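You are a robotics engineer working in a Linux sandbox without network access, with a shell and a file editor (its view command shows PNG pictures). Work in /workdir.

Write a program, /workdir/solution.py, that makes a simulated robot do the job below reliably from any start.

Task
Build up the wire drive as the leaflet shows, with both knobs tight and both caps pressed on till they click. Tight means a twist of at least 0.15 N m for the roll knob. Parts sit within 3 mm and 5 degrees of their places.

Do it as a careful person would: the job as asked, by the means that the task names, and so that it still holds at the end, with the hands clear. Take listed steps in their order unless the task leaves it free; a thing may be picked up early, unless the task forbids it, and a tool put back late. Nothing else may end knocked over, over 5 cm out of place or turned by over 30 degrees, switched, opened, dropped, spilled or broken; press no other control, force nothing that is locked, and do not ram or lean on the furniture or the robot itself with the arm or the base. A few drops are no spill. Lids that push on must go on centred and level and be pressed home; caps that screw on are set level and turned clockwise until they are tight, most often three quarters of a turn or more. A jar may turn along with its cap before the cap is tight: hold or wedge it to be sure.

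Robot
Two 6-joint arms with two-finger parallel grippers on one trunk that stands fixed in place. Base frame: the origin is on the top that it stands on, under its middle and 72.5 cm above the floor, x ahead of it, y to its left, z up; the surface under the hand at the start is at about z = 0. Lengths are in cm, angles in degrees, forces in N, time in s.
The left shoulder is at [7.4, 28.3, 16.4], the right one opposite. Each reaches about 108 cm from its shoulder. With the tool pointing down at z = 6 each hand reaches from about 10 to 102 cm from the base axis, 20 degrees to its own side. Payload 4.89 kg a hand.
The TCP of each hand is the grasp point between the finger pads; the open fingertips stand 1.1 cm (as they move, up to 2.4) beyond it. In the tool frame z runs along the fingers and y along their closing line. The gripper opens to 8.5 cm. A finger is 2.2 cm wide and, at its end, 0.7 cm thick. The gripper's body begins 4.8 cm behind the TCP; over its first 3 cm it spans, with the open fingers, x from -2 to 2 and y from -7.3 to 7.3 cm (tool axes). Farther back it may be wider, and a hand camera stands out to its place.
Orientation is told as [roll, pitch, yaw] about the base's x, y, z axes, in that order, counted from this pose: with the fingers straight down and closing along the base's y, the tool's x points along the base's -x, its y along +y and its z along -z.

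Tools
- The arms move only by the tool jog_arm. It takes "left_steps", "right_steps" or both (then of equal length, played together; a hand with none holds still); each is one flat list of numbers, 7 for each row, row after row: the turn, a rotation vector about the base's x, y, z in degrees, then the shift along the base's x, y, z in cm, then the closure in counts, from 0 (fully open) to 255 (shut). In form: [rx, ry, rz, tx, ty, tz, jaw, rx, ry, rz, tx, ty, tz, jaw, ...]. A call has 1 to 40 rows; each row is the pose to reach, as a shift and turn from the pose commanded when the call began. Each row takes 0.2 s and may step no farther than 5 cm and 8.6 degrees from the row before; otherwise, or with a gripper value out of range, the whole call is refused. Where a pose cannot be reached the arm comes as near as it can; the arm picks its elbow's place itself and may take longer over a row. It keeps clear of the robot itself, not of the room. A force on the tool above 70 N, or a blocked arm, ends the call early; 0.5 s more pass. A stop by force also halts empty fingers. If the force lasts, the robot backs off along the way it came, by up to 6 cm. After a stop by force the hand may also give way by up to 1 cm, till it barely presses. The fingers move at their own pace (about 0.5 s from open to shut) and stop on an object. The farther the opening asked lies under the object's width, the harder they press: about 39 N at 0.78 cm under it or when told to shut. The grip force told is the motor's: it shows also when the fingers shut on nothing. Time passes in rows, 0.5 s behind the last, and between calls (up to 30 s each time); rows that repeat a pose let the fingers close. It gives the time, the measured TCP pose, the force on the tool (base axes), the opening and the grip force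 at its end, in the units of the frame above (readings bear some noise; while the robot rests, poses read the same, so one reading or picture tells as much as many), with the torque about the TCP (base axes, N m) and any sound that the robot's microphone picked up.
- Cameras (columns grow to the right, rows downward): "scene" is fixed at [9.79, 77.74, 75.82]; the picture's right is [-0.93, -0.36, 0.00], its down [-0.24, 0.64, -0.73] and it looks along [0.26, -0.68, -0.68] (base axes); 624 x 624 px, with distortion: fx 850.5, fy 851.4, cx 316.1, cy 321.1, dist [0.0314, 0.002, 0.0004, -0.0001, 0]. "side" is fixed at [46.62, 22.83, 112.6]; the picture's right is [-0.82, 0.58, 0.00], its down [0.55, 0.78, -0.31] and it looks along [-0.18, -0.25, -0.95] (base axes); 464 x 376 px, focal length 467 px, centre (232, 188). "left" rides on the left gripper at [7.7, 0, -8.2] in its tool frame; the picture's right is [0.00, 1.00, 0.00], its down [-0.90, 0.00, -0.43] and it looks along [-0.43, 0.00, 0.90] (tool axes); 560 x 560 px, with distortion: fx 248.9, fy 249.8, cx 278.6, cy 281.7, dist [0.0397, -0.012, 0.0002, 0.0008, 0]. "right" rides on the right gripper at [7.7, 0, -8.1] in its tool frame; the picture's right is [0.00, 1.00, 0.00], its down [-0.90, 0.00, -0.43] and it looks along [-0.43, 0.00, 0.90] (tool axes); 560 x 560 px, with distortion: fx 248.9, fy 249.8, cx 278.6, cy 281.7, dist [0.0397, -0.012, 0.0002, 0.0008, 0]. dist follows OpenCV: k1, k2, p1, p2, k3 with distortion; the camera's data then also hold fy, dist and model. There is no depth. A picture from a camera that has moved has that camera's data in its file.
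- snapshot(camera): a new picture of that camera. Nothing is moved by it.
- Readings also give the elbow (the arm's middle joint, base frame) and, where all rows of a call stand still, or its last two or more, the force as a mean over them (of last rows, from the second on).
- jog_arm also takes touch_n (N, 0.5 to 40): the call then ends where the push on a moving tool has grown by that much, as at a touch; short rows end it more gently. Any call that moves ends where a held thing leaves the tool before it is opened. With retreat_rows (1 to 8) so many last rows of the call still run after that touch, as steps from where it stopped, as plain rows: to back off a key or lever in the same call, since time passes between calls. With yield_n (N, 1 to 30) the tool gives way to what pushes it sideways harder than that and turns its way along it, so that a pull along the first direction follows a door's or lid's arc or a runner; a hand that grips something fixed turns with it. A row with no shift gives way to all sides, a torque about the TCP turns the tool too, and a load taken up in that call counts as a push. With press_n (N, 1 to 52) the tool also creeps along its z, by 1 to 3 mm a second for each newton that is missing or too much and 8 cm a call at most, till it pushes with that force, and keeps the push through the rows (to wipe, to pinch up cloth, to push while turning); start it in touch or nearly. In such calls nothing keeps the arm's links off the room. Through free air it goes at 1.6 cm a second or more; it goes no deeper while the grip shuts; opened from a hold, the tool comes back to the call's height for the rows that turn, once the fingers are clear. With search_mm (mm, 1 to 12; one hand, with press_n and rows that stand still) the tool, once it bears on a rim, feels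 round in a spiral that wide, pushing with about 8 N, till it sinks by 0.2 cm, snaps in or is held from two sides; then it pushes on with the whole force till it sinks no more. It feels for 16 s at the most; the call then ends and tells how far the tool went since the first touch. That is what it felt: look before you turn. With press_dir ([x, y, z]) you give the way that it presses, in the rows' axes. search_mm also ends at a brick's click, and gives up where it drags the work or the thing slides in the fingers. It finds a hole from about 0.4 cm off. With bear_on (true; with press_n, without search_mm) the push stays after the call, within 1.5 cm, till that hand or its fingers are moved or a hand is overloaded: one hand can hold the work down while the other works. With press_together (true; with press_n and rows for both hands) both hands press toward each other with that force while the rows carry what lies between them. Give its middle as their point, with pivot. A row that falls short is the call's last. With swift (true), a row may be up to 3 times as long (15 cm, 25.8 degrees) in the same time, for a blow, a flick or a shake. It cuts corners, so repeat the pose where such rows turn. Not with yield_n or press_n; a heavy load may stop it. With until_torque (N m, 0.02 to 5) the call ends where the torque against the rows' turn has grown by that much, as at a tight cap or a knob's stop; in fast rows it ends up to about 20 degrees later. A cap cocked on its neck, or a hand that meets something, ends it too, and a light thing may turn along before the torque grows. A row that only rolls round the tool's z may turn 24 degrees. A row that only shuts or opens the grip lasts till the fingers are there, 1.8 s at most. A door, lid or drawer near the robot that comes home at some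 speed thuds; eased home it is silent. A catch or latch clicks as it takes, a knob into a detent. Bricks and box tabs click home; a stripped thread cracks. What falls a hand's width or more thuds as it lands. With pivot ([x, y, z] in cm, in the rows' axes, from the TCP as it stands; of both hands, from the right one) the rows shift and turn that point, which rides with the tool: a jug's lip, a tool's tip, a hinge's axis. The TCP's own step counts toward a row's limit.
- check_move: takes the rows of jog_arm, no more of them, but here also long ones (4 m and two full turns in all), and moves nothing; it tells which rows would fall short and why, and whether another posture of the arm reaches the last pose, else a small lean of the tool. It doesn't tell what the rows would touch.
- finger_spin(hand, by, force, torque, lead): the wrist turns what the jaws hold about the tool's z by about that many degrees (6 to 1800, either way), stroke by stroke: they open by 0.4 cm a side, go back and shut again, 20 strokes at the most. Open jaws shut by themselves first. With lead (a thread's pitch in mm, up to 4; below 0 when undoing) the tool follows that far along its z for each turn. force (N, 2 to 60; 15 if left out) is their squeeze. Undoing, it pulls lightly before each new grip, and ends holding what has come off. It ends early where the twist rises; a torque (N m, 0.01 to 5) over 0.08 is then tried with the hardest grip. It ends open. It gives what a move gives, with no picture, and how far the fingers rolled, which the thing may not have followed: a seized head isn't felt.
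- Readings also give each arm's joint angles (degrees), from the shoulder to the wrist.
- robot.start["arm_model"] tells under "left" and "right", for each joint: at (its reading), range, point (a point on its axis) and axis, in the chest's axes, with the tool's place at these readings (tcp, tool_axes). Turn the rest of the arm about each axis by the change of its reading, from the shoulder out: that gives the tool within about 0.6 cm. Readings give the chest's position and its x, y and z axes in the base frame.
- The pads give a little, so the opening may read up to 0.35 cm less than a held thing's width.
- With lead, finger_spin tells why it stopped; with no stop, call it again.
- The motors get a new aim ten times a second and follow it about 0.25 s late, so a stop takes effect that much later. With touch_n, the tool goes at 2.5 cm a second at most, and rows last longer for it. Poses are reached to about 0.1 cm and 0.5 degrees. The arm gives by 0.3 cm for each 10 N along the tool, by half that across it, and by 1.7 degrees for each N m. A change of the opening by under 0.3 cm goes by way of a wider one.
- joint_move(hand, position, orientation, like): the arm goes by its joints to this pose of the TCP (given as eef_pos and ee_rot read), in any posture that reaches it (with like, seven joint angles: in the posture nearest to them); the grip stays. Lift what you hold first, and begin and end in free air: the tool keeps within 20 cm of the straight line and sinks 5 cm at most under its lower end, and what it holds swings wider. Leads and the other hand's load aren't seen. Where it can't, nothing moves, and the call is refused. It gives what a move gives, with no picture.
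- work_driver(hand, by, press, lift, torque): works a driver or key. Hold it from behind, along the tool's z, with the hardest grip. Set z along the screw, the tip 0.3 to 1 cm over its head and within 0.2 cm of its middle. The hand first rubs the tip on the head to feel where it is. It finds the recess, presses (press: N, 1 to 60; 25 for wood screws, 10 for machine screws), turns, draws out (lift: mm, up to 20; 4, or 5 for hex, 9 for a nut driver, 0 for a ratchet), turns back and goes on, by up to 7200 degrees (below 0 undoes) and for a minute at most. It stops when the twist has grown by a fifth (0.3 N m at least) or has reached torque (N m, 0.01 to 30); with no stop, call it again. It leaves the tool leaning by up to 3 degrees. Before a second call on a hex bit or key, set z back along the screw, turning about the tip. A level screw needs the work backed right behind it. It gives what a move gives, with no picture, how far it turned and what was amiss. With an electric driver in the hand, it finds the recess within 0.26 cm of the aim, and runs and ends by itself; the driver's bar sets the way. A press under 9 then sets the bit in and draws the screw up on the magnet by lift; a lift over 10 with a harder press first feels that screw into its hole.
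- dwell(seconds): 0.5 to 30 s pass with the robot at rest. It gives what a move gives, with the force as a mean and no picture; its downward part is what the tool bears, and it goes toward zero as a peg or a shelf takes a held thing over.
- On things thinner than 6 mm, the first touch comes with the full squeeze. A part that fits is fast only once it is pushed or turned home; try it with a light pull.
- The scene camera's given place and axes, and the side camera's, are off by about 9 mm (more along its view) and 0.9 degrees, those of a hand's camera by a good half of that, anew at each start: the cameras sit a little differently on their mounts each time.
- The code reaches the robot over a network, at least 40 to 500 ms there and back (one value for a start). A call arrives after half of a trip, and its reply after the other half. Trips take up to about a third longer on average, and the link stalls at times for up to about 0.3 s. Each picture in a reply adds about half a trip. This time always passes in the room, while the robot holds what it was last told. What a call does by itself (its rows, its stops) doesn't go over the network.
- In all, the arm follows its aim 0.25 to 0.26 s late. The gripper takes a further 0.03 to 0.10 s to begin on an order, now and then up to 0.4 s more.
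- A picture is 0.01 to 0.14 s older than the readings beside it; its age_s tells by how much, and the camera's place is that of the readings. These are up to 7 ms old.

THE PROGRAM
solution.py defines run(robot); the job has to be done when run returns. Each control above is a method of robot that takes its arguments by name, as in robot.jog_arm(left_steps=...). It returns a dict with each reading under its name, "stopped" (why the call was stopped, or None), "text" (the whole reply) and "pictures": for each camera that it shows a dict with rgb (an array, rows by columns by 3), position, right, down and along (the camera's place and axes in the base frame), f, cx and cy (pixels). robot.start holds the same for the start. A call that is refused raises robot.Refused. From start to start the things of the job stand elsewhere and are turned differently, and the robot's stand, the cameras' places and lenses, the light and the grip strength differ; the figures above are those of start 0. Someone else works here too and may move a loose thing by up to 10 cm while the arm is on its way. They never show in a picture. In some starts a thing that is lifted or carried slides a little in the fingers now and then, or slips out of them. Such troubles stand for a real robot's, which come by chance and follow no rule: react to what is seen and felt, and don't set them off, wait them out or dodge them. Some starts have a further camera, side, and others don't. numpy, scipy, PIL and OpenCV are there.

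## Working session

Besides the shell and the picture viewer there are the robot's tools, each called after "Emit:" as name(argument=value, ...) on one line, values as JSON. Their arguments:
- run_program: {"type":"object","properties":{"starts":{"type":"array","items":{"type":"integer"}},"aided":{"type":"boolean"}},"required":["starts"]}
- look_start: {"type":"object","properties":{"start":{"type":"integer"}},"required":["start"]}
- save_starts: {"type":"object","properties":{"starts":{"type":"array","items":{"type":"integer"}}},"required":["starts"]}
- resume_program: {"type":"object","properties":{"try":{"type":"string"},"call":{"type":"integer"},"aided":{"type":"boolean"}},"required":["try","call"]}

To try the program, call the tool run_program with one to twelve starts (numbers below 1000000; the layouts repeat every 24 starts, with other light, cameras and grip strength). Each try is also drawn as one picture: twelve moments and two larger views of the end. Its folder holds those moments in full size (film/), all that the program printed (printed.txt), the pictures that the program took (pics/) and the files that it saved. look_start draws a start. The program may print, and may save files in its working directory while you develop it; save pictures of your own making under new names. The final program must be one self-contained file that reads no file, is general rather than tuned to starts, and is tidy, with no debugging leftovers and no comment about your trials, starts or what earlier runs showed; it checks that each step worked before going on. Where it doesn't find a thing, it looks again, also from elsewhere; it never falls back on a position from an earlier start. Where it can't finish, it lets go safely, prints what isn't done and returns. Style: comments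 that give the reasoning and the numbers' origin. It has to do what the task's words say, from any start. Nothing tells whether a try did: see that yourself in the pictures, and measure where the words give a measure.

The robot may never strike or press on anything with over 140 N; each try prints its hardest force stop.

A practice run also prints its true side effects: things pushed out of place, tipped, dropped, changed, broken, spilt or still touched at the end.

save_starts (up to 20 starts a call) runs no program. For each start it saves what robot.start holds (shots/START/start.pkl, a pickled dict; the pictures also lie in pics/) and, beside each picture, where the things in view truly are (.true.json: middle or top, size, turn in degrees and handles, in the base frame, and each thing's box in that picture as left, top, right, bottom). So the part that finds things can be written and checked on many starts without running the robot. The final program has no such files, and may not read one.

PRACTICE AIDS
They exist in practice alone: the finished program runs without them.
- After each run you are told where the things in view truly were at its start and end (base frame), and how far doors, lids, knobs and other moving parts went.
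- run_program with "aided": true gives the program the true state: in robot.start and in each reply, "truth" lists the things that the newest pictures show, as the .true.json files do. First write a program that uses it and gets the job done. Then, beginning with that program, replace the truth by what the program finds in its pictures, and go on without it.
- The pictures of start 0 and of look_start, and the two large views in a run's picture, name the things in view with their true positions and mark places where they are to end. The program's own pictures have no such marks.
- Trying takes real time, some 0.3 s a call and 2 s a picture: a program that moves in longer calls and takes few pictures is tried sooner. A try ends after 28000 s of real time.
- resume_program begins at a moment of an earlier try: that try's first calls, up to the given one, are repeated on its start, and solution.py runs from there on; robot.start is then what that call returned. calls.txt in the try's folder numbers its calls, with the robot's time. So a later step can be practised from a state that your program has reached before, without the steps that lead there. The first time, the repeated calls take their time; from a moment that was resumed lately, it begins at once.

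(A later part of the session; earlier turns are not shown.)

View /workdir/v/a.png

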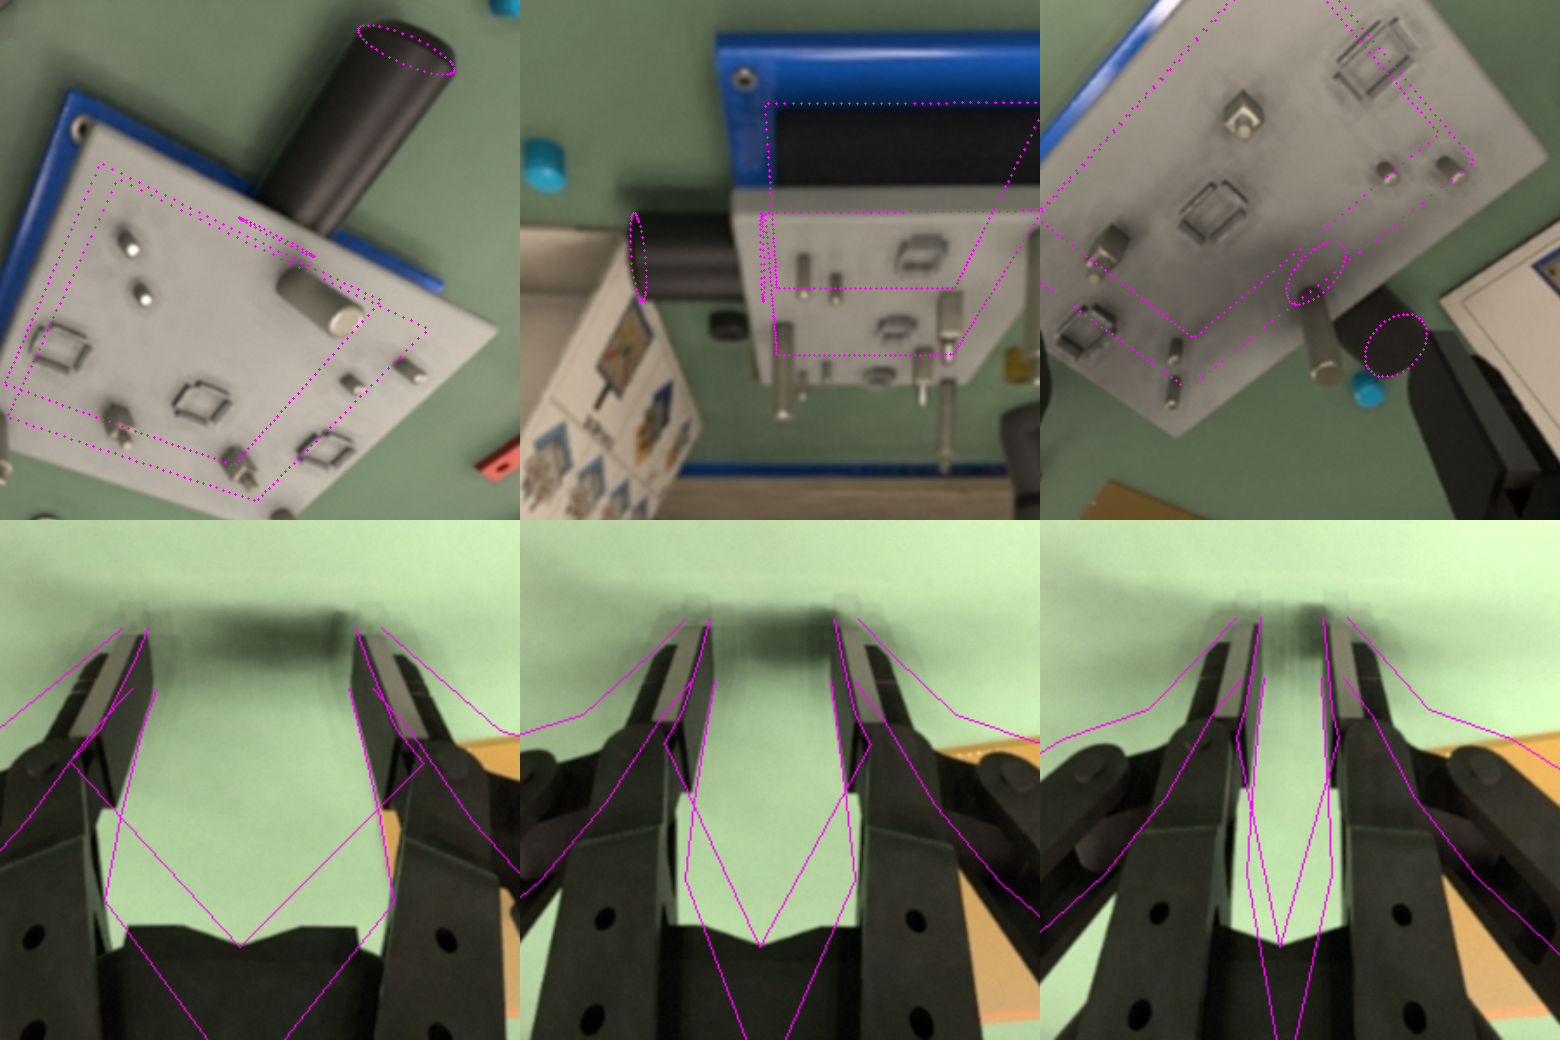

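```bash
cd /workdir; wc -l src/*; cat src/p1_core.py src/p2_shapes.py
```

```text
   21 src/dev_reach.py
   47 src/dev_survey.py
  206 src/p1_core.py
  204 src/p2_shapes.py
  100 src/p3_fit.py
  249 src/p4_find.py
   77 src/p5_plan.py
  904 total
"""Builds up the wire drive with two arms, guided by the two hand cameras.

Lengths are in cm and angles in degrees, in the robot's base frame (the bench top is z = 0).
"""
from dataclasses import dataclass, replace
from functools import lru_cache

import cv2
import numpy as np
from scipy.spatial.transform import Rotation

UP = np.array([0.0, 0.0, 1.0])


class Failed(Exception):
    """A step did not work; the message says what was seen or felt."""


# ---------------------------------------------------------------------------- frames

def turn(axis, degrees):
    return Rotation.from_euler(axis, degrees, degrees=True).as_matrix()


def wrap(angle, period=360.0):
    return (angle + period / 2) % period - period / 2


def frame(position, rotation=np.eye(3)):
    pose = np.eye(4)
    pose[:3, :3], pose[:3, 3] = rotation, position
    return pose


def upright(x, y, z, yaw):
    return frame([x, y, z], turn('z', yaw))


def apply(pose, points):
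    return np.asarray(points, float) @ pose[:3, :3].T + pose[:3, 3]


def inverse(pose):
    return frame(-pose[:3, :3].T @ pose[:3, 3], pose[:3, :3].T)


def nudge(step):
    """A small motion from six numbers: the shift, then a rotation vector in radians."""
    return frame(step[:3], Rotation.from_rotvec(step[3:6]).as_matrix())


def yaw_of(pose):
    return np.degrees(np.arctan2(-pose[0, 1], pose[1, 1]))


def tilt_of(pose):
    return np.degrees(np.arccos(np.clip(pose[2, 2], -1, 1)))


FINGERS_DOWN = np.diag([-1.0, 1.0, -1.0])


def tool_pose(x, y, z, yaw, lean=0.0):
    """The fingers close along the yaw's y; lean tips them toward the camera's side."""
    return frame([x, y, z], turn('z', yaw) @ turn('y', lean) @ FINGERS_DOWN)


# ---------------------------------------------------------------------------- pictures

# The hand camera in the tool frame, from the robot's description: it looks 25.6 degrees inward.
CAMERA_MOUNT = frame([7.7, 0.0, -8.2], turn('y', -25.57) @ turn('z', 90))


class View:
    """A hand camera's picture, placed by the tool's measured pose and the hand's mount."""

    def __init__(self, picture, arm):
        self.arm, self.tool, self.gap = arm, arm.measured.copy(), arm.gap
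        self.rgb = np.asarray(picture['rgb'], np.float32)
        self.size = self.rgb.shape[0]
        # The given centre counts from the picture's corner, array indices from a pixel's middle.
        self.focal = np.array([picture['f'], picture.get('fy', picture['f'])])
        self.centre = np.array([picture['cx'], picture['cy']]) - 0.5
        self.dist = np.array(picture.get('dist', np.zeros(5)), float)
        self.layers = {}
        self.hidden = 0.0       # a mask of known things that stand before what is looked for

    def layer(self, maker):
        """An image derived from this picture, made once."""
        if maker not in self.layers:
            self.layers[maker] = maker(self)
        return self.layers[maker]

    @property
    def pose(self):
        return self.tool @ self.arm.mount

    @property
    def eye(self):
        return self.pose[:3, 3]

    def project(self, points, pose=None):
        local = apply(inverse(self.pose if pose is None else pose), points)
        depth = np.maximum(local[..., 2], 0.1)
        x, y = local[..., 0] / depth, local[..., 1] / depth
        k1, k2, p1, p2 = self.dist[:4]
        r2 = np.minimum(x * x + y * y, 3.0)     # the lens model only holds inside the picture
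        gain = 1 + k1 * r2 + k2 * r2 * r2
        return np.stack([x * gain + 2 * p1 * x * y + p2 * (r2 + 2 * x * x),
                         y * gain + 2 * p2 * x * y + p1 * (r2 + 2 * y * y)], -1) * self.focal + self.centre

    def on_level(self, pixels, z):
        """Where the rays of these pixels meet the height z."""
        matrix = np.array([[self.focal[0], 0, self.centre[0]], [0, self.focal[1], self.centre[1]], [0, 0, 1]])
        flat = cv2.undistortPoints(np.asarray(pixels, float).reshape(-1, 1, 2), matrix, self.dist)[:, 0]
        rays = np.c_[flat, np.ones(len(flat))] @ self.pose[:3, :3].T
        return self.eye + rays * ((z - self.eye[2]) / np.minimum(rays[:, 2], -1e-3))[:, None]


def sample(image, pixels, mode=cv2.INTER_LINEAR):
    """The image's values at an array of (column, row) pairs; zero outside."""
    pixels = np.asarray(pixels, np.float32)
    grid = pixels.reshape(-1, pixels.shape[-2], 2)
    return cv2.remap(image, grid, None, mode).reshape(pixels.shape[:-1] + image.shape[2:])


# ---------------------------------------------------------------------------- arms

OPEN = 8.5


def tip_length(gap):
    """How far the fingertips stand beyond the TCP: the fingers swing forward as they close."""
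    return np.interp(gap, [1.8, 2.5, 3.5, 4.5, 5.8, 7.2, 8.5], [2.41, 2.38, 2.3, 2.18, 1.93, 1.55, 1.08])


def between(start, end, stride, swing):
    """Poses from start (left out) to end, at most stride cm and swing degrees apart."""
    spin = Rotation.from_matrix(end[:3, :3] @ start[:3, :3].T).as_rotvec()
    shift = end[:3, 3] - start[:3, 3]
    count = int(max(1, np.ceil(np.linalg.norm(shift) / stride), np.ceil(np.degrees(np.linalg.norm(spin)) / swing)))
    return [frame(start[:3, 3] + shift * k / count, Rotation.from_rotvec(spin * k / count).as_matrix() @ start[:3, :3])
            for k in range(1, count + 1)]


class Arm:
    """One arm with its gripper and camera. `aim` is the commanded pose, which rows count from."""

    def __init__(self, robot, name):
        self.robot, self.name = robot, name
        self.side = 1 if name == 'left' else -1
        self.base = np.array(robot.start['arm_model'][name]['point'][0][:2])
        self.mount = CAMERA_MOUNT.copy()
        self.jaw = 0.0
        self.read(robot.start)
        self.aim = self.measured.copy()

    def read(self, reply):
        self.reply = reply
        attitude = Rotation.from_euler('xyz', reply[self.name + '_ee_rot'], degrees=True).as_matrix()
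        self.measured = frame(reply[self.name + '_eef_pos'], attitude @ FINGERS_DOWN)
        self.gap = reply[self.name + '_finger_gap']
        self.joints = reply[self.name + '_joint angles']
        return reply

    def look(self):
        return View(self.robot.snapshot(camera=self.name)['pictures'][self.name], self)

    def rows(self, poses):
        flat = []
        for pose in poses:
            spin = Rotation.from_matrix(pose[:3, :3] @ self.aim[:3, :3].T).as_rotvec(degrees=True)
            flat += [*spin, *(pose[:3, 3] - self.aim[:3, 3]), self.jaw]
        return [float(value) for value in flat]

    def can_follow(self, way):
        """Asks the robot whether these poses are in reach and clear of its own body."""
        return 'fall short' not in self.robot.check_move(**{self.name + '_steps': self.rows(way)})['text']

    def set_opening(self, gap):
        """The opening that the next rows ask for; it falls by 0.0336 cm a count."""
        self.jaw = float(np.clip((8.52 - gap) / 0.0336, 0, 255))

    def play(self, poses, **options):
        """One call of jog_arm. Returns why it ended early, or None."""
        reply = self.read(self.robot.jog_arm(**{self.name + '_steps': self.rows(poses)}, **options))
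        stopped = reply['stopped'] or ('out of reach' if 'out of reach' in reply['text'] else None)
        if stopped or 'press_n' in options:
            self.aim = self.measured.copy()
        else:
            self.aim = poses[-1]
        return stopped

    def follow(self, way, stride=3.5, settle=0, **options):
        """Goes through the poses in short rows, and holds the last for `settle` rows more."""
        poses = [self.aim]
        for pose in way:
            if not np.allclose(pose, poses[-1], atol=0.01) or len(poses) == 1 and pose is way[-1]:
                poses += between(poses[-1], pose, stride, 8)
        poses = poses[1:] + poses[-1:] * settle
        # Twenty rows turn by less than half a turn, which a rotation vector tells without doubt.
        for first in range(0, len(poses), 20):
            stopped = self.play(poses[first:first + 20], **options)
            if stopped:
                return stopped
        return None


# ---------------------------------------------------------------------------- shapes

@dataclass
class Prism:
    """An upright cylinder (half is its radius) or block (half is a pair) in its owner's frame.

    `shows` tells which of its edges the fit relies on: 'all', only the 'sides' (pins, whose tips
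    are chamfered), only the 'rim' (a hole, which takes up no room) or 'none'.
    """
    x: float
    y: float
    half: object
    foot: float
    top: float
    shows: str = 'all'
    bevel: float = 0.03

    @property
    def round(self):
        return np.isscalar(self.half)

    def distance(self, points, endless=False):
        """Signed distance of points from it; if endless, all that lies under it counts as inside."""
        flat = np.abs(points[..., :2] - [self.x, self.y])
        if self.round:
            across = np.hypot(flat[..., 0], flat[..., 1]) - self.half
        else:
            across = outside(flat[..., 0] - self.half[0], flat[..., 1] - self.half[1])
        height = points[..., 2] - self.top
        return outside(across, height if endless else np.maximum(height, self.foot - points[..., 2]))

    def contour(self, spacing):
        """Points round its cross-section, about its own middle, with their outward normals."""
        if self.round:
            angles = np.linspace(0, 2 * np.pi, int(np.clip(2 * np.pi * self.half / spacing, 16, 48)), endpoint=False)
            normals = np.c_[np.cos(angles), np.sin(angles), 0 * angles]
            return self.half * normals, normals
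        half, points, normals = np.array([*self.half, 0.0]), [], []
        for normal in np.array([[1.0, 0, 0], [0, 1, 0], [-1, 0, 0], [0, -1, 0]]):
            along = np.cross(UP, normal)
            length = abs(along @ half) - 0.15       # corners are blurred in a picture
            count = int(np.clip(2 * length / spacing, 6, 36))
            points.append(normal * half + np.linspace(-length, length, count)[:, None] * along)
            normals.append(np.tile(normal, (count, 1)))
        return np.vstack(points), np.vstack(normals)

    def surface(self):
        """Points round its foot and its top."""
        return np.vstack([self.contour(1.0)[0] + [self.x, self.y, z] for z in (self.foot, self.top)])

    def edges(self, eye):
        """Rows of (point, direction, outward) for the edges that this eye sees.

        Outward points away from the body on its outline, and is zero on edges inside the outline.
        """
        middle = np.array([self.x, self.y, 0.0])
        eye = eye - middle
        points, normals = self.contour(0.22)
        along = np.cross(UP, normals)
        facing = np.sum((eye - points) * normals, 1) > 0
        found = [np.zeros((0, 3, 3))]

        def grazed(core, direction, side):
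            """On a rounded edge the outline lies where the line of sight grazes it."""
            out = np.cross(direction, eye - core)
            out *= (np.sign(np.sum(out * side, 1)) / np.linalg.norm(out, axis=1))[:, None]
            found.append(np.stack([middle + core + self.bevel * out, direction, out], 1))

        top_edge = np.stack([middle + points + self.top * UP, along, 0 * along], 1)
        if self.shows == 'rim':
            return top_edge
        if self.shows == 'all':
            core = points - self.bevel * normals
            grazed(core[~facing] + (self.top - self.bevel) * UP, along[~facing], normals[~facing] + UP)
            grazed(core[facing] + (self.foot + self.bevel) * UP, along[facing], normals[facing] - UP)
            if self.bevel < 0.1:        # only a sharp edge shows between top and side
                found.append(top_edge[facing])
        # Upright outlines stand where the side turns away, if the eye looks slantwise enough.
        if np.hypot(*eye[:2]) * (self.top - self.foot) > 0.4 * abs(eye[2] - self.top):
            heights = np.linspace(0.25, 0.75, 6)[:, None] * (self.top - self.foot) + self.foot
            for k in np.flatnonzero(facing != np.roll(facing, 1)):
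                side = normals[k] + normals[k - 1]
                corner = side[:2] / (np.linalg.norm(side) if self.round else 1) * (np.array(self.half) - self.bevel)
                grazed(np.r_[corner, 0] + heights * UP, np.tile(UP, (6, 1)), side)
        return np.concatenate(found)


def outside(a, b):
    """Signed distance from the corner where both a and b are below zero."""
    return np.hypot(np.maximum(a, 0), np.maximum(b, 0)) + np.minimum(np.maximum(a, b), 0)


def distance_to(shape, pose, points, endless=False):
    local = apply(inverse(pose), points)
    return np.min([prism.distance(local, endless) for prism in shape if prism.shows != 'rim'], 0)


def screened(points, eye, shape):
    """Which points have this shape between them and the eye."""
    rays = eye - points
    rays /= np.linalg.norm(rays, axis=-1, keepdims=True)
    steps = np.r_[np.arange(0.3, 3, 0.25), np.arange(3, 14, 0.5)]
    return distance_to(shape, np.eye(4), points[:, None] + steps[:, None] * rays[:, None]).min(1) < 0.05


# All sizes were measured by fitting these shapes to hand-camera pictures from many sides.
# The fixture's frame: under the plate's middle, x toward the motor, y along the wire.
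PLATE_TOP = 6.0
FIXTURE = [Prism(0, 0, (6.68, 10.45), 4.8, PLATE_TOP, bevel=0.16),     # plate
           Prism(0, 0, (7.62, 10.89), 0, 0.9, bevel=0.1),              # blue base
           Prism(0, 0, (5.5, 8.5), 0.9, 4.8, 'none'),                  # gear housing
           Prism(9.5, 0, (4.0, 1.9), 1.0, 4.8, 'none'),                # motor
           Prism(5.03, 0, 0.59, PLATE_TOP, 10.6, 'sides')]             # the guard's rest
for _y in (1, -1):
    FIXTURE += [Prism(-5.27, 9.4 * _y, 0.59, PLATE_TOP, 10.6, 'sides'),    # post
                Prism(-5.27, 9.4 * _y, 0.3, 10.6, 11.6, 'none'),           # its pin
                Prism(-2.8, 3.7 * _y, (0.5, 0.5), PLATE_TOP, 7.9),         # square shaft
                Prism(-2.8, 3.7 * _y, 0.3, 7.9, 9.0, 'none'),              # its stud
                Prism(2.58, 5.85 * _y, 0.29, PLATE_TOP, 7.2, 'sides'),     # the arm's stop pin
                Prism(3.99, 7.53 * _y, 0.29, PLATE_TOP, 7.6, 'sides')]     # the arm's pivot pin
FIXTURE += [Prism(-0.8, _y, (0.95, 1.35), PLATE_TOP, 6.5, 'none') for _y in (-8, 0, 8)]    # pockets

# The robot's own trunk in the base frame: foot, bracket and the lower part of the pole.
TRUNK = [Prism(0, 0, 4.6, 0, 4.5, 'none'), Prism(0, 0, 3.5, 4.5, 8.5, 'none'),
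         Prism(-1.5, 0, (8.5, 2.3), 8.3, 10.0, 'none'), Prism(-1, 0, 2.5, 10, 20, 'none')]
ARM_FOOT = [Prism(0, 0, 7.6, 0, 2.5, 'none'), Prism(0, 0, 6.0, 2.5, 22, 'none')]


@dataclass(eq=False)
class Kind:
    """A kind of part, standing on its foot, and how it is held."""
    name: str
    count: int
    colour: str
    shape: list
    symmetry: float     # it looks the same after this turn; 0 if it is round
    grips: list         # (place along its x, yaw of the hand, width); a round grip has yaw None
    tips: float         # height of the fingertips over its foot
    lead_in: float      # how far over its seat it can first meet something


# The fingertips stay clear of what surrounds each seat: the pockets' walls (0.5 high) for a
# guide, the guides' tops for a knob while it is spun, the pressure roll for a cap.
GUIDE = Kind('wire guide', 3, 'yellow', [Prism(0, 0, (0.98, 0.58), 0, 2.4, bevel=0.05)],
             180, [(0, 0, 1.2), (0, 90, 2.0)], 0.9, 0.5)
SPACER = Kind('roll spacer', 2, 'grey', [Prism(0, 0, 1.28, 0, 0.8), Prism(0, 0, 0.75, 0, 0.8, 'rim')],
              0, [(0, None, 2.6)], 0.18, 3.0)
LEVER = Kind('pressure arm', 2, 'red',
             [Prism(0, 0, (3.39, 0.89), 0, 0.8), Prism(-2.5, 0, 0.39, 0.8, 3.0, bevel=0.1),
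              Prism(2.5, 0, 0.33, 0, 0.8, 'rim'), Prism(0.3, 0, 0.33, 0, 0.8, 'rim')],
             360, [(1.4, 0, 1.8)], 0.18, 1.6)      # held midway between its two holes
DRIVE_ROLL = Kind('drive roll', 2, 'grey', [Prism(0, 0, 1.96, 0, 1.2), Prism(0, 0, (0.52, 0.52), 0, 1.2, 'rim')],
                  90, [(0, None, 4.0)], 0.25, 2.2)
PRESSURE_ROLL = Kind('pressure roll', 2, 'grey', [Prism(0, 0, 1.48, 0, 1.2), Prism(0, 0, 0.45, 0, 1.2, 'rim')],
                     0, [(0, None, 3.0)], 0.25, 2.2)
KNOB = Kind('roll knob', 2, 'yellow', [Prism(0, 0, 1.19, 0, 1.6), Prism(0, 0, 0.32, 0, 1.6, 'rim')],
            0, [(0, None, 2.4)], 0.55, 1.0)
CAP = Kind('axle cap', 2, 'blue', [Prism(0, 0, 0.88, 0, 1.4, bevel=0.2)], 0, [(0, None, 1.8)], 0.4, 1.0)
GUARD = Kind('drive guard', 1, 'yellow',
             [Prism(0, 0, (10.3, 6.0), 0, 0.36), Prism(0, 0, 1.17, 0.36, 2.8, bevel=0.15),
              Prism(9.4, -5.11, 0.34, 0, 0.36, 'rim'), Prism(-9.4, -5.11, 0.34, 0, 0.36, 'rim')],
             360, [(0, None, 2.4)], 1.0, 1.0)
KINDS = [GUIDE, SPACER, LEVER, DRIVE_ROLL, PRESSURE_ROLL, KNOB, CAP, GUARD]

# The leaflet's steps 2 to 9 in their order: each part's seat in the fixture's frame.
SEATS = [(GUIDE, upright(-0.8, y, 6.0, 90)) for y in (0, -8, 8)] + [
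    (kind, upright(x, y * side, z, yaw * side))
    for kind, x, y, z, yaw in [(SPACER, -2.8, 3.7, 6.0, 0), (LEVER, 2.385, 5.615, 6.0, 50),
                               (DRIVE_ROLL, -2.8, 3.7, 6.8, 0), (PRESSURE_ROLL, 0.78, 3.7, 6.8, 0),
                               (KNOB, -2.8, 3.7, 8.0, 0), (CAP, 0.78, 3.7, 8.0, 0)]
    for side in (-1, 1)] + [(GUARD, upright(-0.16, 0, 10.6, -90))]


def finger_profile(gap):
    """Rows of (tool z, half width in x, inner y, outer y) from a fingertip back to the palm.

    Read off pictures of the gripper: a finger thickens from 0.7 at its tip to 3 at its link.
    """
    tip, inner = tip_length(gap), gap / 2
    return np.array([[tip, 1.1, inner, inner + 0.7], [tip - 1.5, 1.1, inner, inner + 1.3],
                     [tip - 3.75, 1.35, inner, inner + 2.0], [tip - 5.0, 1.95, inner, inner + 3.0],
                     [-5.5, 2.0, 0.0, min(inner + 5.4, 7.3)], [-7.8, 2.0, 0.0, 7.3]])


def silhouette(view, solids, margin):
    """The pixels that these convex bodies (each given by its corners) cover, with a margin."""
    mask = np.zeros((view.size, view.size), np.uint8)
    for corners in solids:
        corners = corners[apply(inverse(view.pose), corners)[:, 2] > 1]
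        if len(corners):
            cv2.fillConvexPoly(mask, cv2.convexHull(view.project(corners).clip(-2000, 2000).round().astype(np.int32)), 1)
    return cv2.dilate(mask, np.ones((2 * margin + 1,) * 2, np.uint8)).astype(np.float32)


def finger_mask(view):
    profile = finger_profile(view.gap)
    return silhouette(view, [apply(view.tool, [(x, side * y, z) for z, half, *ys in pair for x in (half, -half) for y in ys])
                             for side in (1, -1) for pair in zip(profile, profile[1:])], 3)


def body_mask(view, bodies):
    return silhouette(view, [apply(pose, prism.surface()) for shape, pose in bodies for prism in shape], 2)
```

```bash
cd /workdir; cat src/p3_fit.py src/p4_find.py
```

```text
# ---------------------------------------------------------------------------- fitting shapes to edges

def contrast_image(view):
    """Brightness, greenness and warmth: steel can match the bench in brightness, but not in hue."""
    return view.rgb @ np.array([[1 / 3, -1.0, 0.6], [1 / 3, 2.0, 0.0], [1 / 3, -1.0, -0.6]], np.float32)


def outline(view, shape, pose):
    """The shape's edges, as in Prism.edges, that nothing known hides."""
    eye, found = apply(inverse(pose), view.eye), []
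    for prism in shape:
        if prism.shows != 'none':
            edges = prism.edges(eye)
            others = [other for other in shape if other is not prism and other.shows != 'rim']
            found.append(edges[~screened(edges[:, 0], eye, others)] if others and len(edges) else edges)
    edges = np.concatenate(found) @ pose[:3, :3].T
    edges[:, 0] += pose[:3, 3]
    if len(edges):
        pixels = view.project(edges[:, 0])
        inside = (pixels.min(1) > 6) & (pixels.max(1) < view.size - 7)
        edges = edges[inside & (sample(view.layer(finger_mask) + view.hidden, pixels) < 0.5)]
    return edges


def match_edges(view, edges, reach, colours=None):
    """Looks up to `reach` pixels to both sides of each model point for the picture's edge.

    With `colours`, only the place where these give way to others counts: that is rarely mistaken
    but less exact. Returns each point's miss in pixels (NaN where there is no edge) and how many
    pixels the point moves toward the edge for each cm that it is shifted along x, y and z.
    """
    points, directions, outward = edges.transpose(1, 0, 2)
    pose = view.pose
    pixels = view.project(points, pose)
    slopes = np.stack([view.project(points + 0.01 * axis, pose) - pixels for axis in np.eye(3)], 2) / 0.01
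    along = np.einsum('nij,nj->ni', slopes, directions)
    along /= np.linalg.norm(along, axis=1, keepdims=True) + 1e-9
    across = along[:, ::-1] * [-1, 1]
    across[np.einsum('nij,nj,ni->n', slopes, outward, across) < 0] *= -1
    offsets = np.arange(-reach - 1, reach + 1.01, 0.25)
    lines = pixels[:, None] + offsets[:, None] * across[:, None]
    image = view.layer(colour_layers if colours else contrast_image)
    profile = sum(sample(image, lines + k * along[:, None], cv2.INTER_CUBIC) for k in (-1, 0, 1)) / 3
    change = profile[:, :-4] - profile[:, 4:]       # over one pixel
    if colours:
        slope = 20 * change[..., [COLOURS.index(colour) for colour in colours]].sum(2).clip(0)
    else:
        slope = np.linalg.norm(change, axis=2)
    before, peak, after, offsets = slope[:, :-4], slope[:, 2:-2], slope[:, 4:], offsets[4:-4]
    # An edge is a peak well over the pictures' grain; a strong one counts for more, a near one too.
    is_edge = (peak >= slope[:, 1:-3]) & (peak > slope[:, 3:-1]) & (peak > 4)
    merit = is_edge * np.sqrt(peak) * np.exp(-0.7 * (offsets / reach) ** 2)
    best = np.arange(len(points)), merit.argmax(1)
    bend = np.minimum(before[best] - 2 * peak[best] + after[best], -1e-6)
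    miss = offsets[best[1]] + 0.5 * np.clip(0.5 * (before[best] - after[best]) / bend, -1, 1)
    return np.where(is_edge[best], miss, np.nan), np.einsum('nij,ni->nj', slopes, across)


def fit(shape, pose, views, spread, reaches=(5, 3, 2, 1.5), colours=None, axes=np.eye(3), calibrate=()):
    """Moves a shape till its edges lie on the pictures' edges, by robust least squares.

    `spread` tells how far it may be expected to be off, as shifts and turns about `axes` (zero
    holds it fast). The camera mounts of the arms in `calibrate` are adjusted along with it.
    Returns the pose and the share of its edge points that then lie on an edge.
    """
    spread = np.r_[spread[:3], np.radians(spread[3:])]
    # The mounts are said to be off by some 5 mm and 0.5 degrees.
    spread = np.r_[spread, np.tile([0.5] * 3 + [np.radians(0.5)] * 3, len(calibrate))]
    total, support = np.zeros(len(spread)), 0.0
    for reach in reaches:
        slopes, misses = [], []
        for view in views:
            edges = outline(view, shape, pose)
            edges = edges[edges[:, 2].any(1)] if colours else edges
            if len(edges):
                points, (miss, pull) = edges[:, 0], match_edges(view, edges, reach, colours)
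                blocks = [pull @ axes, np.cross(points - pose[:3, 3], pull) @ axes]
                for arm in calibrate:
                    camera = -view.pose[:3, :3] * (view.arm is arm)
                    blocks += [pull @ camera, np.cross(points - view.eye, pull) @ camera]
                slopes.append(np.hstack(blocks) * spread)
                misses.append(miss)
        if sum(map(len, misses)) < 12:
            return pose, 0.0
        slopes, misses = np.vstack(slopes), np.concatenate(misses)
        seen = ~np.isnan(misses)
        slopes, misses, step = slopes[seen], misses[seen], np.zeros(len(spread))
        for width in np.array([3, 2, 1.5, 1, 1, 1]) * reach / 5:
            weights = 1 / (1 + ((misses - slopes @ step) / width) ** 2) ** 2
            step = np.linalg.solve((slopes.T * weights) @ slopes + np.eye(len(spread)),
                                   (slopes.T * weights) @ misses - total)
        support = np.sum(np.exp(-((misses - slopes @ step) / 0.8) ** 2)) / len(seen)
        total += step
        step = step * spread
        pose = frame(pose[:3, 3] + axes @ step[:3], Rotation.from_rotvec(axes @ step[3:6]).as_matrix() @ pose[:3, :3])
        for k, arm in enumerate(calibrate):
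            arm.mount = arm.mount @ nudge(step[6 * k + 6:])
    return pose, support


# ---------------------------------------------------------------------------- finding things

def hues(rgb):
    """Greenness and warmth as log ratios, which shadows leave nearly unchanged."""
    red, green, blue = np.log(cv2.GaussianBlur(rgb, (0, 0), 0.6) + 6).transpose(2, 0, 1)
    return green - (red + blue) / 2, red - blue


def bench_hue(views):
    """The bench's hue in one camera: the commonest greenish one in its overview pictures."""
    greenness, warmth = np.concatenate([np.array(hues(view.rgb[:view.size * 3 // 5])).reshape(2, -1) for view in views], 1)
    keep = (greenness > 0.08) & (abs(warmth) < 0.5)
    for _ in range(3):
        hue = np.median(greenness[keep]), np.median(warmth[keep])
        keep = (abs(greenness - hue[0]) < 0.05) & (abs(warmth - hue[1]) < 0.1)
    return hue


COLOURS = ['grey', 'yellow', 'red', 'blue']


def colour_layers(view):
    """For each pixel, how surely it is grey, yellow, red or blue; the bench is none of them.

    Counted from the bench's hue, grey things (steel, black, paper) lie 0.1 to 0.17 lower in
    greenness and red ones 0.4 lower; yellow and blue ones lie over 0.6 away in warmth.
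    """
    greenness, warmth = hues(view.rgb)
    greenness, warmth = greenness - view.arm.bench_hue[0], warmth - view.arm.bench_hue[1]

    def over(value, limit, softness):
        return np.clip((value - limit) / softness + 0.5, 0, 1)

    warm, blue = over(warmth, 0.3, 0.2), over(-warmth, 0.3, 0.2)
    red = warm * over(-greenness, 0.22, 0.1)
    grey = over(-greenness, 0.065, 0.04)
    # A black part's sides take on the bench's hue, but are under half as bright as it.
    bench, light = (1 - grey) * (1 - warm - blue), cv2.GaussianBlur(view.rgb[..., 1], (0, 0), 0.6)
    around = cv2.blur(bench * light, (61, 61)) / (cv2.blur(bench, (61, 61)) + 1e-3)
    grey = np.maximum(grey, over(-light / (around + 1), -0.5, 0.15)) * (1 - warm - blue)
    return np.dstack([grey, warm - red, red, blue]).astype(np.float32)


class TopView:
    """A grid over the bench, onto which pictures are laid as if they showed one level."""

    def __init__(self, low, high, cell):
        self.cell = cell
        self.points = np.stack(np.meshgrid(*[np.arange(a, b, cell) for a, b in zip(low, high)], indexing='ij'), -1)

    def colours(self, view, z):
        """The colour layers at this level, and where the view shows it at all."""
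        pixels = view.project(np.dstack([self.points, np.full(self.points.shape[:2], z)]))
        shown = sample(1 - view.layer(finger_mask), pixels) > 0.99
        return sample(view.layer(colour_layers), pixels), shown

    def section(self, views, z):
        """Where something may stand at this level: no view sees the bench through there.

        Things that only hide a spot from one side drop out. Also returns the mean colours.
        """
        filled, total, count = 1.0, 0.0, 0
        for view in views:
            colours, shown = self.colours(view, z)
            filled = np.minimum(filled, np.where(shown, colours.sum(2), 1))
            total, count = total + colours * shown[..., None], count + shown
        return filled, total / np.maximum(count, 1)[..., None]

    def best_match(self, image, pattern, size, yaws):
        """The place and yaw at which a pattern, a function of (x, y), agrees best with the image."""
        reach = int(size / self.cell)
        offsets = np.stack(np.meshgrid(*[np.arange(-reach, reach + 1) * self.cell] * 2, indexing='ij'), -1)
        best = (-np.inf,)
        for yaw in yaws:
            kernel = pattern(*(offsets @ turn('z', yaw)[:2, :2]).transpose(2, 0, 1)).astype(np.float32)
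            score = cv2.filter2D(image.astype(np.float32), -1, kernel, borderType=cv2.BORDER_CONSTANT)
            cell = np.unravel_index(score.argmax(), score.shape)
            best = max(best, (score[cell] / kernel.clip(0).sum(), *self.points[cell], yaw))
        return best


def slab(half, border):
    """A pattern that asks for a filled rectangle with nothing round it."""
    def pattern(x, y):
        distance = outside(abs(x) - half[0], abs(y) - half[1])
        return np.where(distance < 0, 1.0, np.where(distance < border, -1.0, 0.0))
    return pattern


# What the arms can reach of the bench, with the wall behind it.
WORKSPACE = (-8, -66), (80, 66)


def calibrate(pose, views):
    """Fits the fixture's pose and the cameras' mounts together. Returns the pose and its support."""
    arms = list({view.arm.name: view.arm for view in views}.values())
    spread = (1, 1, 0, 0, 0, 3)
    pose, _ = fit(FIXTURE[:1], pose, views, spread, (16, 10, 6, 4, 3), colours=['grey'], calibrate=arms)
    return fit(FIXTURE, pose, views, spread, (3, 2, 1.5, 1.5), calibrate=arms)


def find_fixture(views):
    """The fixture is the grey slab of the plate's size that stands free at the plate's height."""
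    top = TopView(*WORKSPACE, 0.4)
    filled, colours = top.section(views, PLATE_TOP)
    score, x, y, yaw = top.best_match(filled * colours[..., 0], slab(FIXTURE[0].half, 3), 17, range(-90, 90, 3))
    if score < 0.4:
        return None
    # The plate looks the same half a turn round; its posts and pins do not.
    arms = list({view.arm.name: view.arm for view in views}.values())
    pose, _ = fit(FIXTURE[:1], upright(x, y, 0, yaw), views, (1, 1, 0, 0, 0, 3), (9, 6, 4, 3), colours=['grey'], calibrate=arms)
    fits = [fit(FIXTURE, pose @ upright(0, 0, 0, half_turn), views, (0.3, 0.3, 0, 0, 0, 1), (2, 2)) for half_turn in (0, 180)]
    return max(fits, key=lambda result: result[1])[0]


WALL = [Prism(10, 0, (10, 150), 0, 150, 'none')]
# The leaflet is an A3 sheet (42 x 29.7) that leans back to a height of 26.5; x runs up the sheet.
LEAFLET = [Prism(14.85, 0, (14.85, 21.0), -20, 0, 'none')]
LEAFLET_LEAN = frame(np.zeros(3), turn('y', -np.degrees(np.arcsin(26.5 / 29.7))))


def find_surroundings(views):
    """The wall and the leaflet, as (shape, pose) pairs."""
    top = TopView(*WORKSPACE, 0.5)
    filled, _ = top.section(views, 0.2)
    bench = top.points[cv2.erode((filled < 0.3).astype(np.uint8), np.ones((3, 3))) > 0]
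    # The wall is the line that the most bench touches, with no bench behind it.
    lines = []
    for yaw in np.arange(-30, 30.1, 0.5):
        depth = bench @ turn('z', yaw)[:2, 0]
        limit = np.percentile(depth, 99.9)
        lines.append((np.sum(depth > limit - 2), limit + 0.5, yaw))
    _, limit, yaw = max(lines)
    wall = upright(0, 0, 0, yaw) @ frame([limit, 0, 0])
    found = [(WALL, wall)]

    def front_edge(x, y):
        distance = outside(-x, abs(y) - LEAFLET[0].half[1])
        return np.where(distance < 0, 1.0, -1.0) * (abs(distance) < 2) * (x < 12)

    filled *= apply(inverse(wall), np.dstack([top.points, filled * 0]))[..., 0] < -0.5
    score, x, y, yaw = top.best_match(filled, front_edge, 27, np.arange(-60, 60.1, 1.5))
    if score > 0.5:
        found.append((LEAFLET, upright(x, y, 0, yaw) @ LEAFLET_LEAN))
    return found


@dataclass(eq=False)
class Part:
    kind: Kind
    pose: np.ndarray
    support: float = 1.0    # the share of its edges that the pictures bore out

    @property
    def body(self):
        return self.kind.shape, self.pose


def hole_contrast(kind, pose, views):
    """How strongly the pictures change across the rims of a part's holes, at just this pose."""
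    strengths = []
    for view in views:
        edges = outline(view, [prism for prism in kind.shape if prism.shows == 'rim'], pose)
        if len(edges):
            across = 0.06 * np.cross(pose[:3, 2], edges[:, 1])
            inner, outer = [sample(view.layer(contrast_image), view.project(edges[:, 0] + way)) for way in (across, -across)]
            strengths.append(np.sqrt(np.linalg.norm(outer - inner, axis=1)))
    return np.concatenate(strengths).mean() if strengths else 0.0


def coloured_body(kind):
    """What shows of a part by its colour: of steel only the top, as its sides mirror the bench."""
    body = kind.shape[0]
    return replace(body, foot=body.top - 0.1) if kind in (SPACER, DRIVE_ROLL) else body


def locate(kind, pose, views, slack=0.5):
    """Fits a part that stands on the bench within about `slack` of this pose."""
    pixels_per_cm = views[0].focal[0] / min(np.linalg.norm(view.eye - pose[:3, 3]) for view in views)
    spread = (slack, slack, 0, 0, 0, 20 * bool(kind.symmetry))
    pose, _ = fit([coloured_body(kind)], pose, views, spread, np.geomspace(max(slack * pixels_per_cm, 3), 2.5, 3), COLOURS)
    if kind is DRIVE_ROLL:      # its outline gives its place; its square hole is tried at every yaw
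        pose, _ = fit(kind.shape[:1], pose, views, spread, (2, 1.5))
        pose = max((pose @ upright(0, 0, 0, yaw) for yaw in range(-45, 45, 5)),
                   key=lambda trial: hole_contrast(kind, trial, views))
    return Part(kind, *fit(kind.shape, pose, views, spread, (2, 1.5, 1.5)))


def clearest_views(middle, radius, views):
    """The three nearest views that show bench all round this spot, so that nothing hides it."""
    angles = np.radians(range(0, 360, 10))
    ring = middle + (radius + 1.0) * np.c_[np.cos(angles), np.sin(angles), 0 * angles]
    rated = []
    for view in views:
        pixels = view.project(np.vstack([middle, ring]))
        shown = sample(1 - view.layer(finger_mask) - view.hidden, pixels) > 0.5
        bench = shown & (sample(view.layer(colour_layers), pixels).sum(1) < 0.5)
        slant = view.eye - middle
        if shown[0] and bench[1:].mean() > 0.4:
            rated.append((bench[1:].mean() ** 2 * slant[2] / (slant @ slant), view))
    rated.sort(key=lambda entry: -entry[0])
    return [view for rating, view in rated[:3] if rating > 0.5 * rated[0][0]]


def identify(view, blob, views):
    """The standing part that best explains a blob of one view, judged by all views."""
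    pixels = np.argwhere(blob)[:, ::-1]
    amounts = view.layer(colour_layers)[blob].sum(0)
    shares = dict(zip(COLOURS, amounts / amounts.sum()))
    trials = []
    for kind in KINDS:
        body = coloured_body(kind)
        level = (body.foot + body.top) / 2
        (x, y), sides, yaw = cv2.minAreaRect(view.on_level(pixels, level)[:, :2].astype(np.float32))
        yaw += 90 * (sides[1] > sides[0])
        # Brass that mirrors a lamp looks white. A slantwise look lengthens a part by its height.
        share = shares[kind.colour] + 0.5 * shares['grey'] * (kind is GUIDE)
        size = 2 * np.max(body.half)
        if share < 0.3 or not 0.6 * size < max(sides) < 1.2 * size + 1.5 * body.top:
            continue
        clear = clearest_views(np.array([x, y, level]), size / 2, views) or [view]
        turns = (0, 45, 90, 135) if kind is GUIDE else (0, 180) if kind.symmetry == 360 else (0,)
        parts = [locate(kind, upright(x, y, 0, yaw + extra), clear) for extra in turns]
        trials.append(max(parts, key=lambda part: hole_contrast(kind, part.pose, clear) if kind is GUARD else part.support))
    return max(trials, key=lambda part: part.support, default=None)


def find_parts(views, fixed):
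    """The loose parts that stand on the bench; `fixed` lists the (shape, pose) of all else.

    A part is a patch of its own amid the bench's green in at least one view.
    """
    parts = []
    for view in views:
        view.hidden = body_mask(view, fixed)
    for view in views:
        unexplained = view.layer(finger_mask) + view.hidden + body_mask(view, [part.body for part in parts]) == 0
        patches = (view.layer(colour_layers).sum(2) > 0.5) & unexplained
        count, labels, stats, middles = cv2.connectedComponentsWithStats(patches.astype(np.uint8))
        for k, spot in enumerate(view.on_level(middles[1:], 1.0), 1):
            ray = view.eye - spot
            area = stats[k, cv2.CC_STAT_AREA] * (ray @ view.pose[:3, 2] / view.focal[0]) ** 2
            if 1.5 < area < 350 and np.hypot(*ray[:2]) < 1.3 * ray[2] and gap_between(spot[None], fixed) > 0.5:
                part = identify(view, labels == k, views)
                if part and part.support > 0.45 and gap_between(part.pose[None, :3, 3], fixed + [p.body for p in parts]) > 0.5:
                    parts.append(part)
    return parts
```

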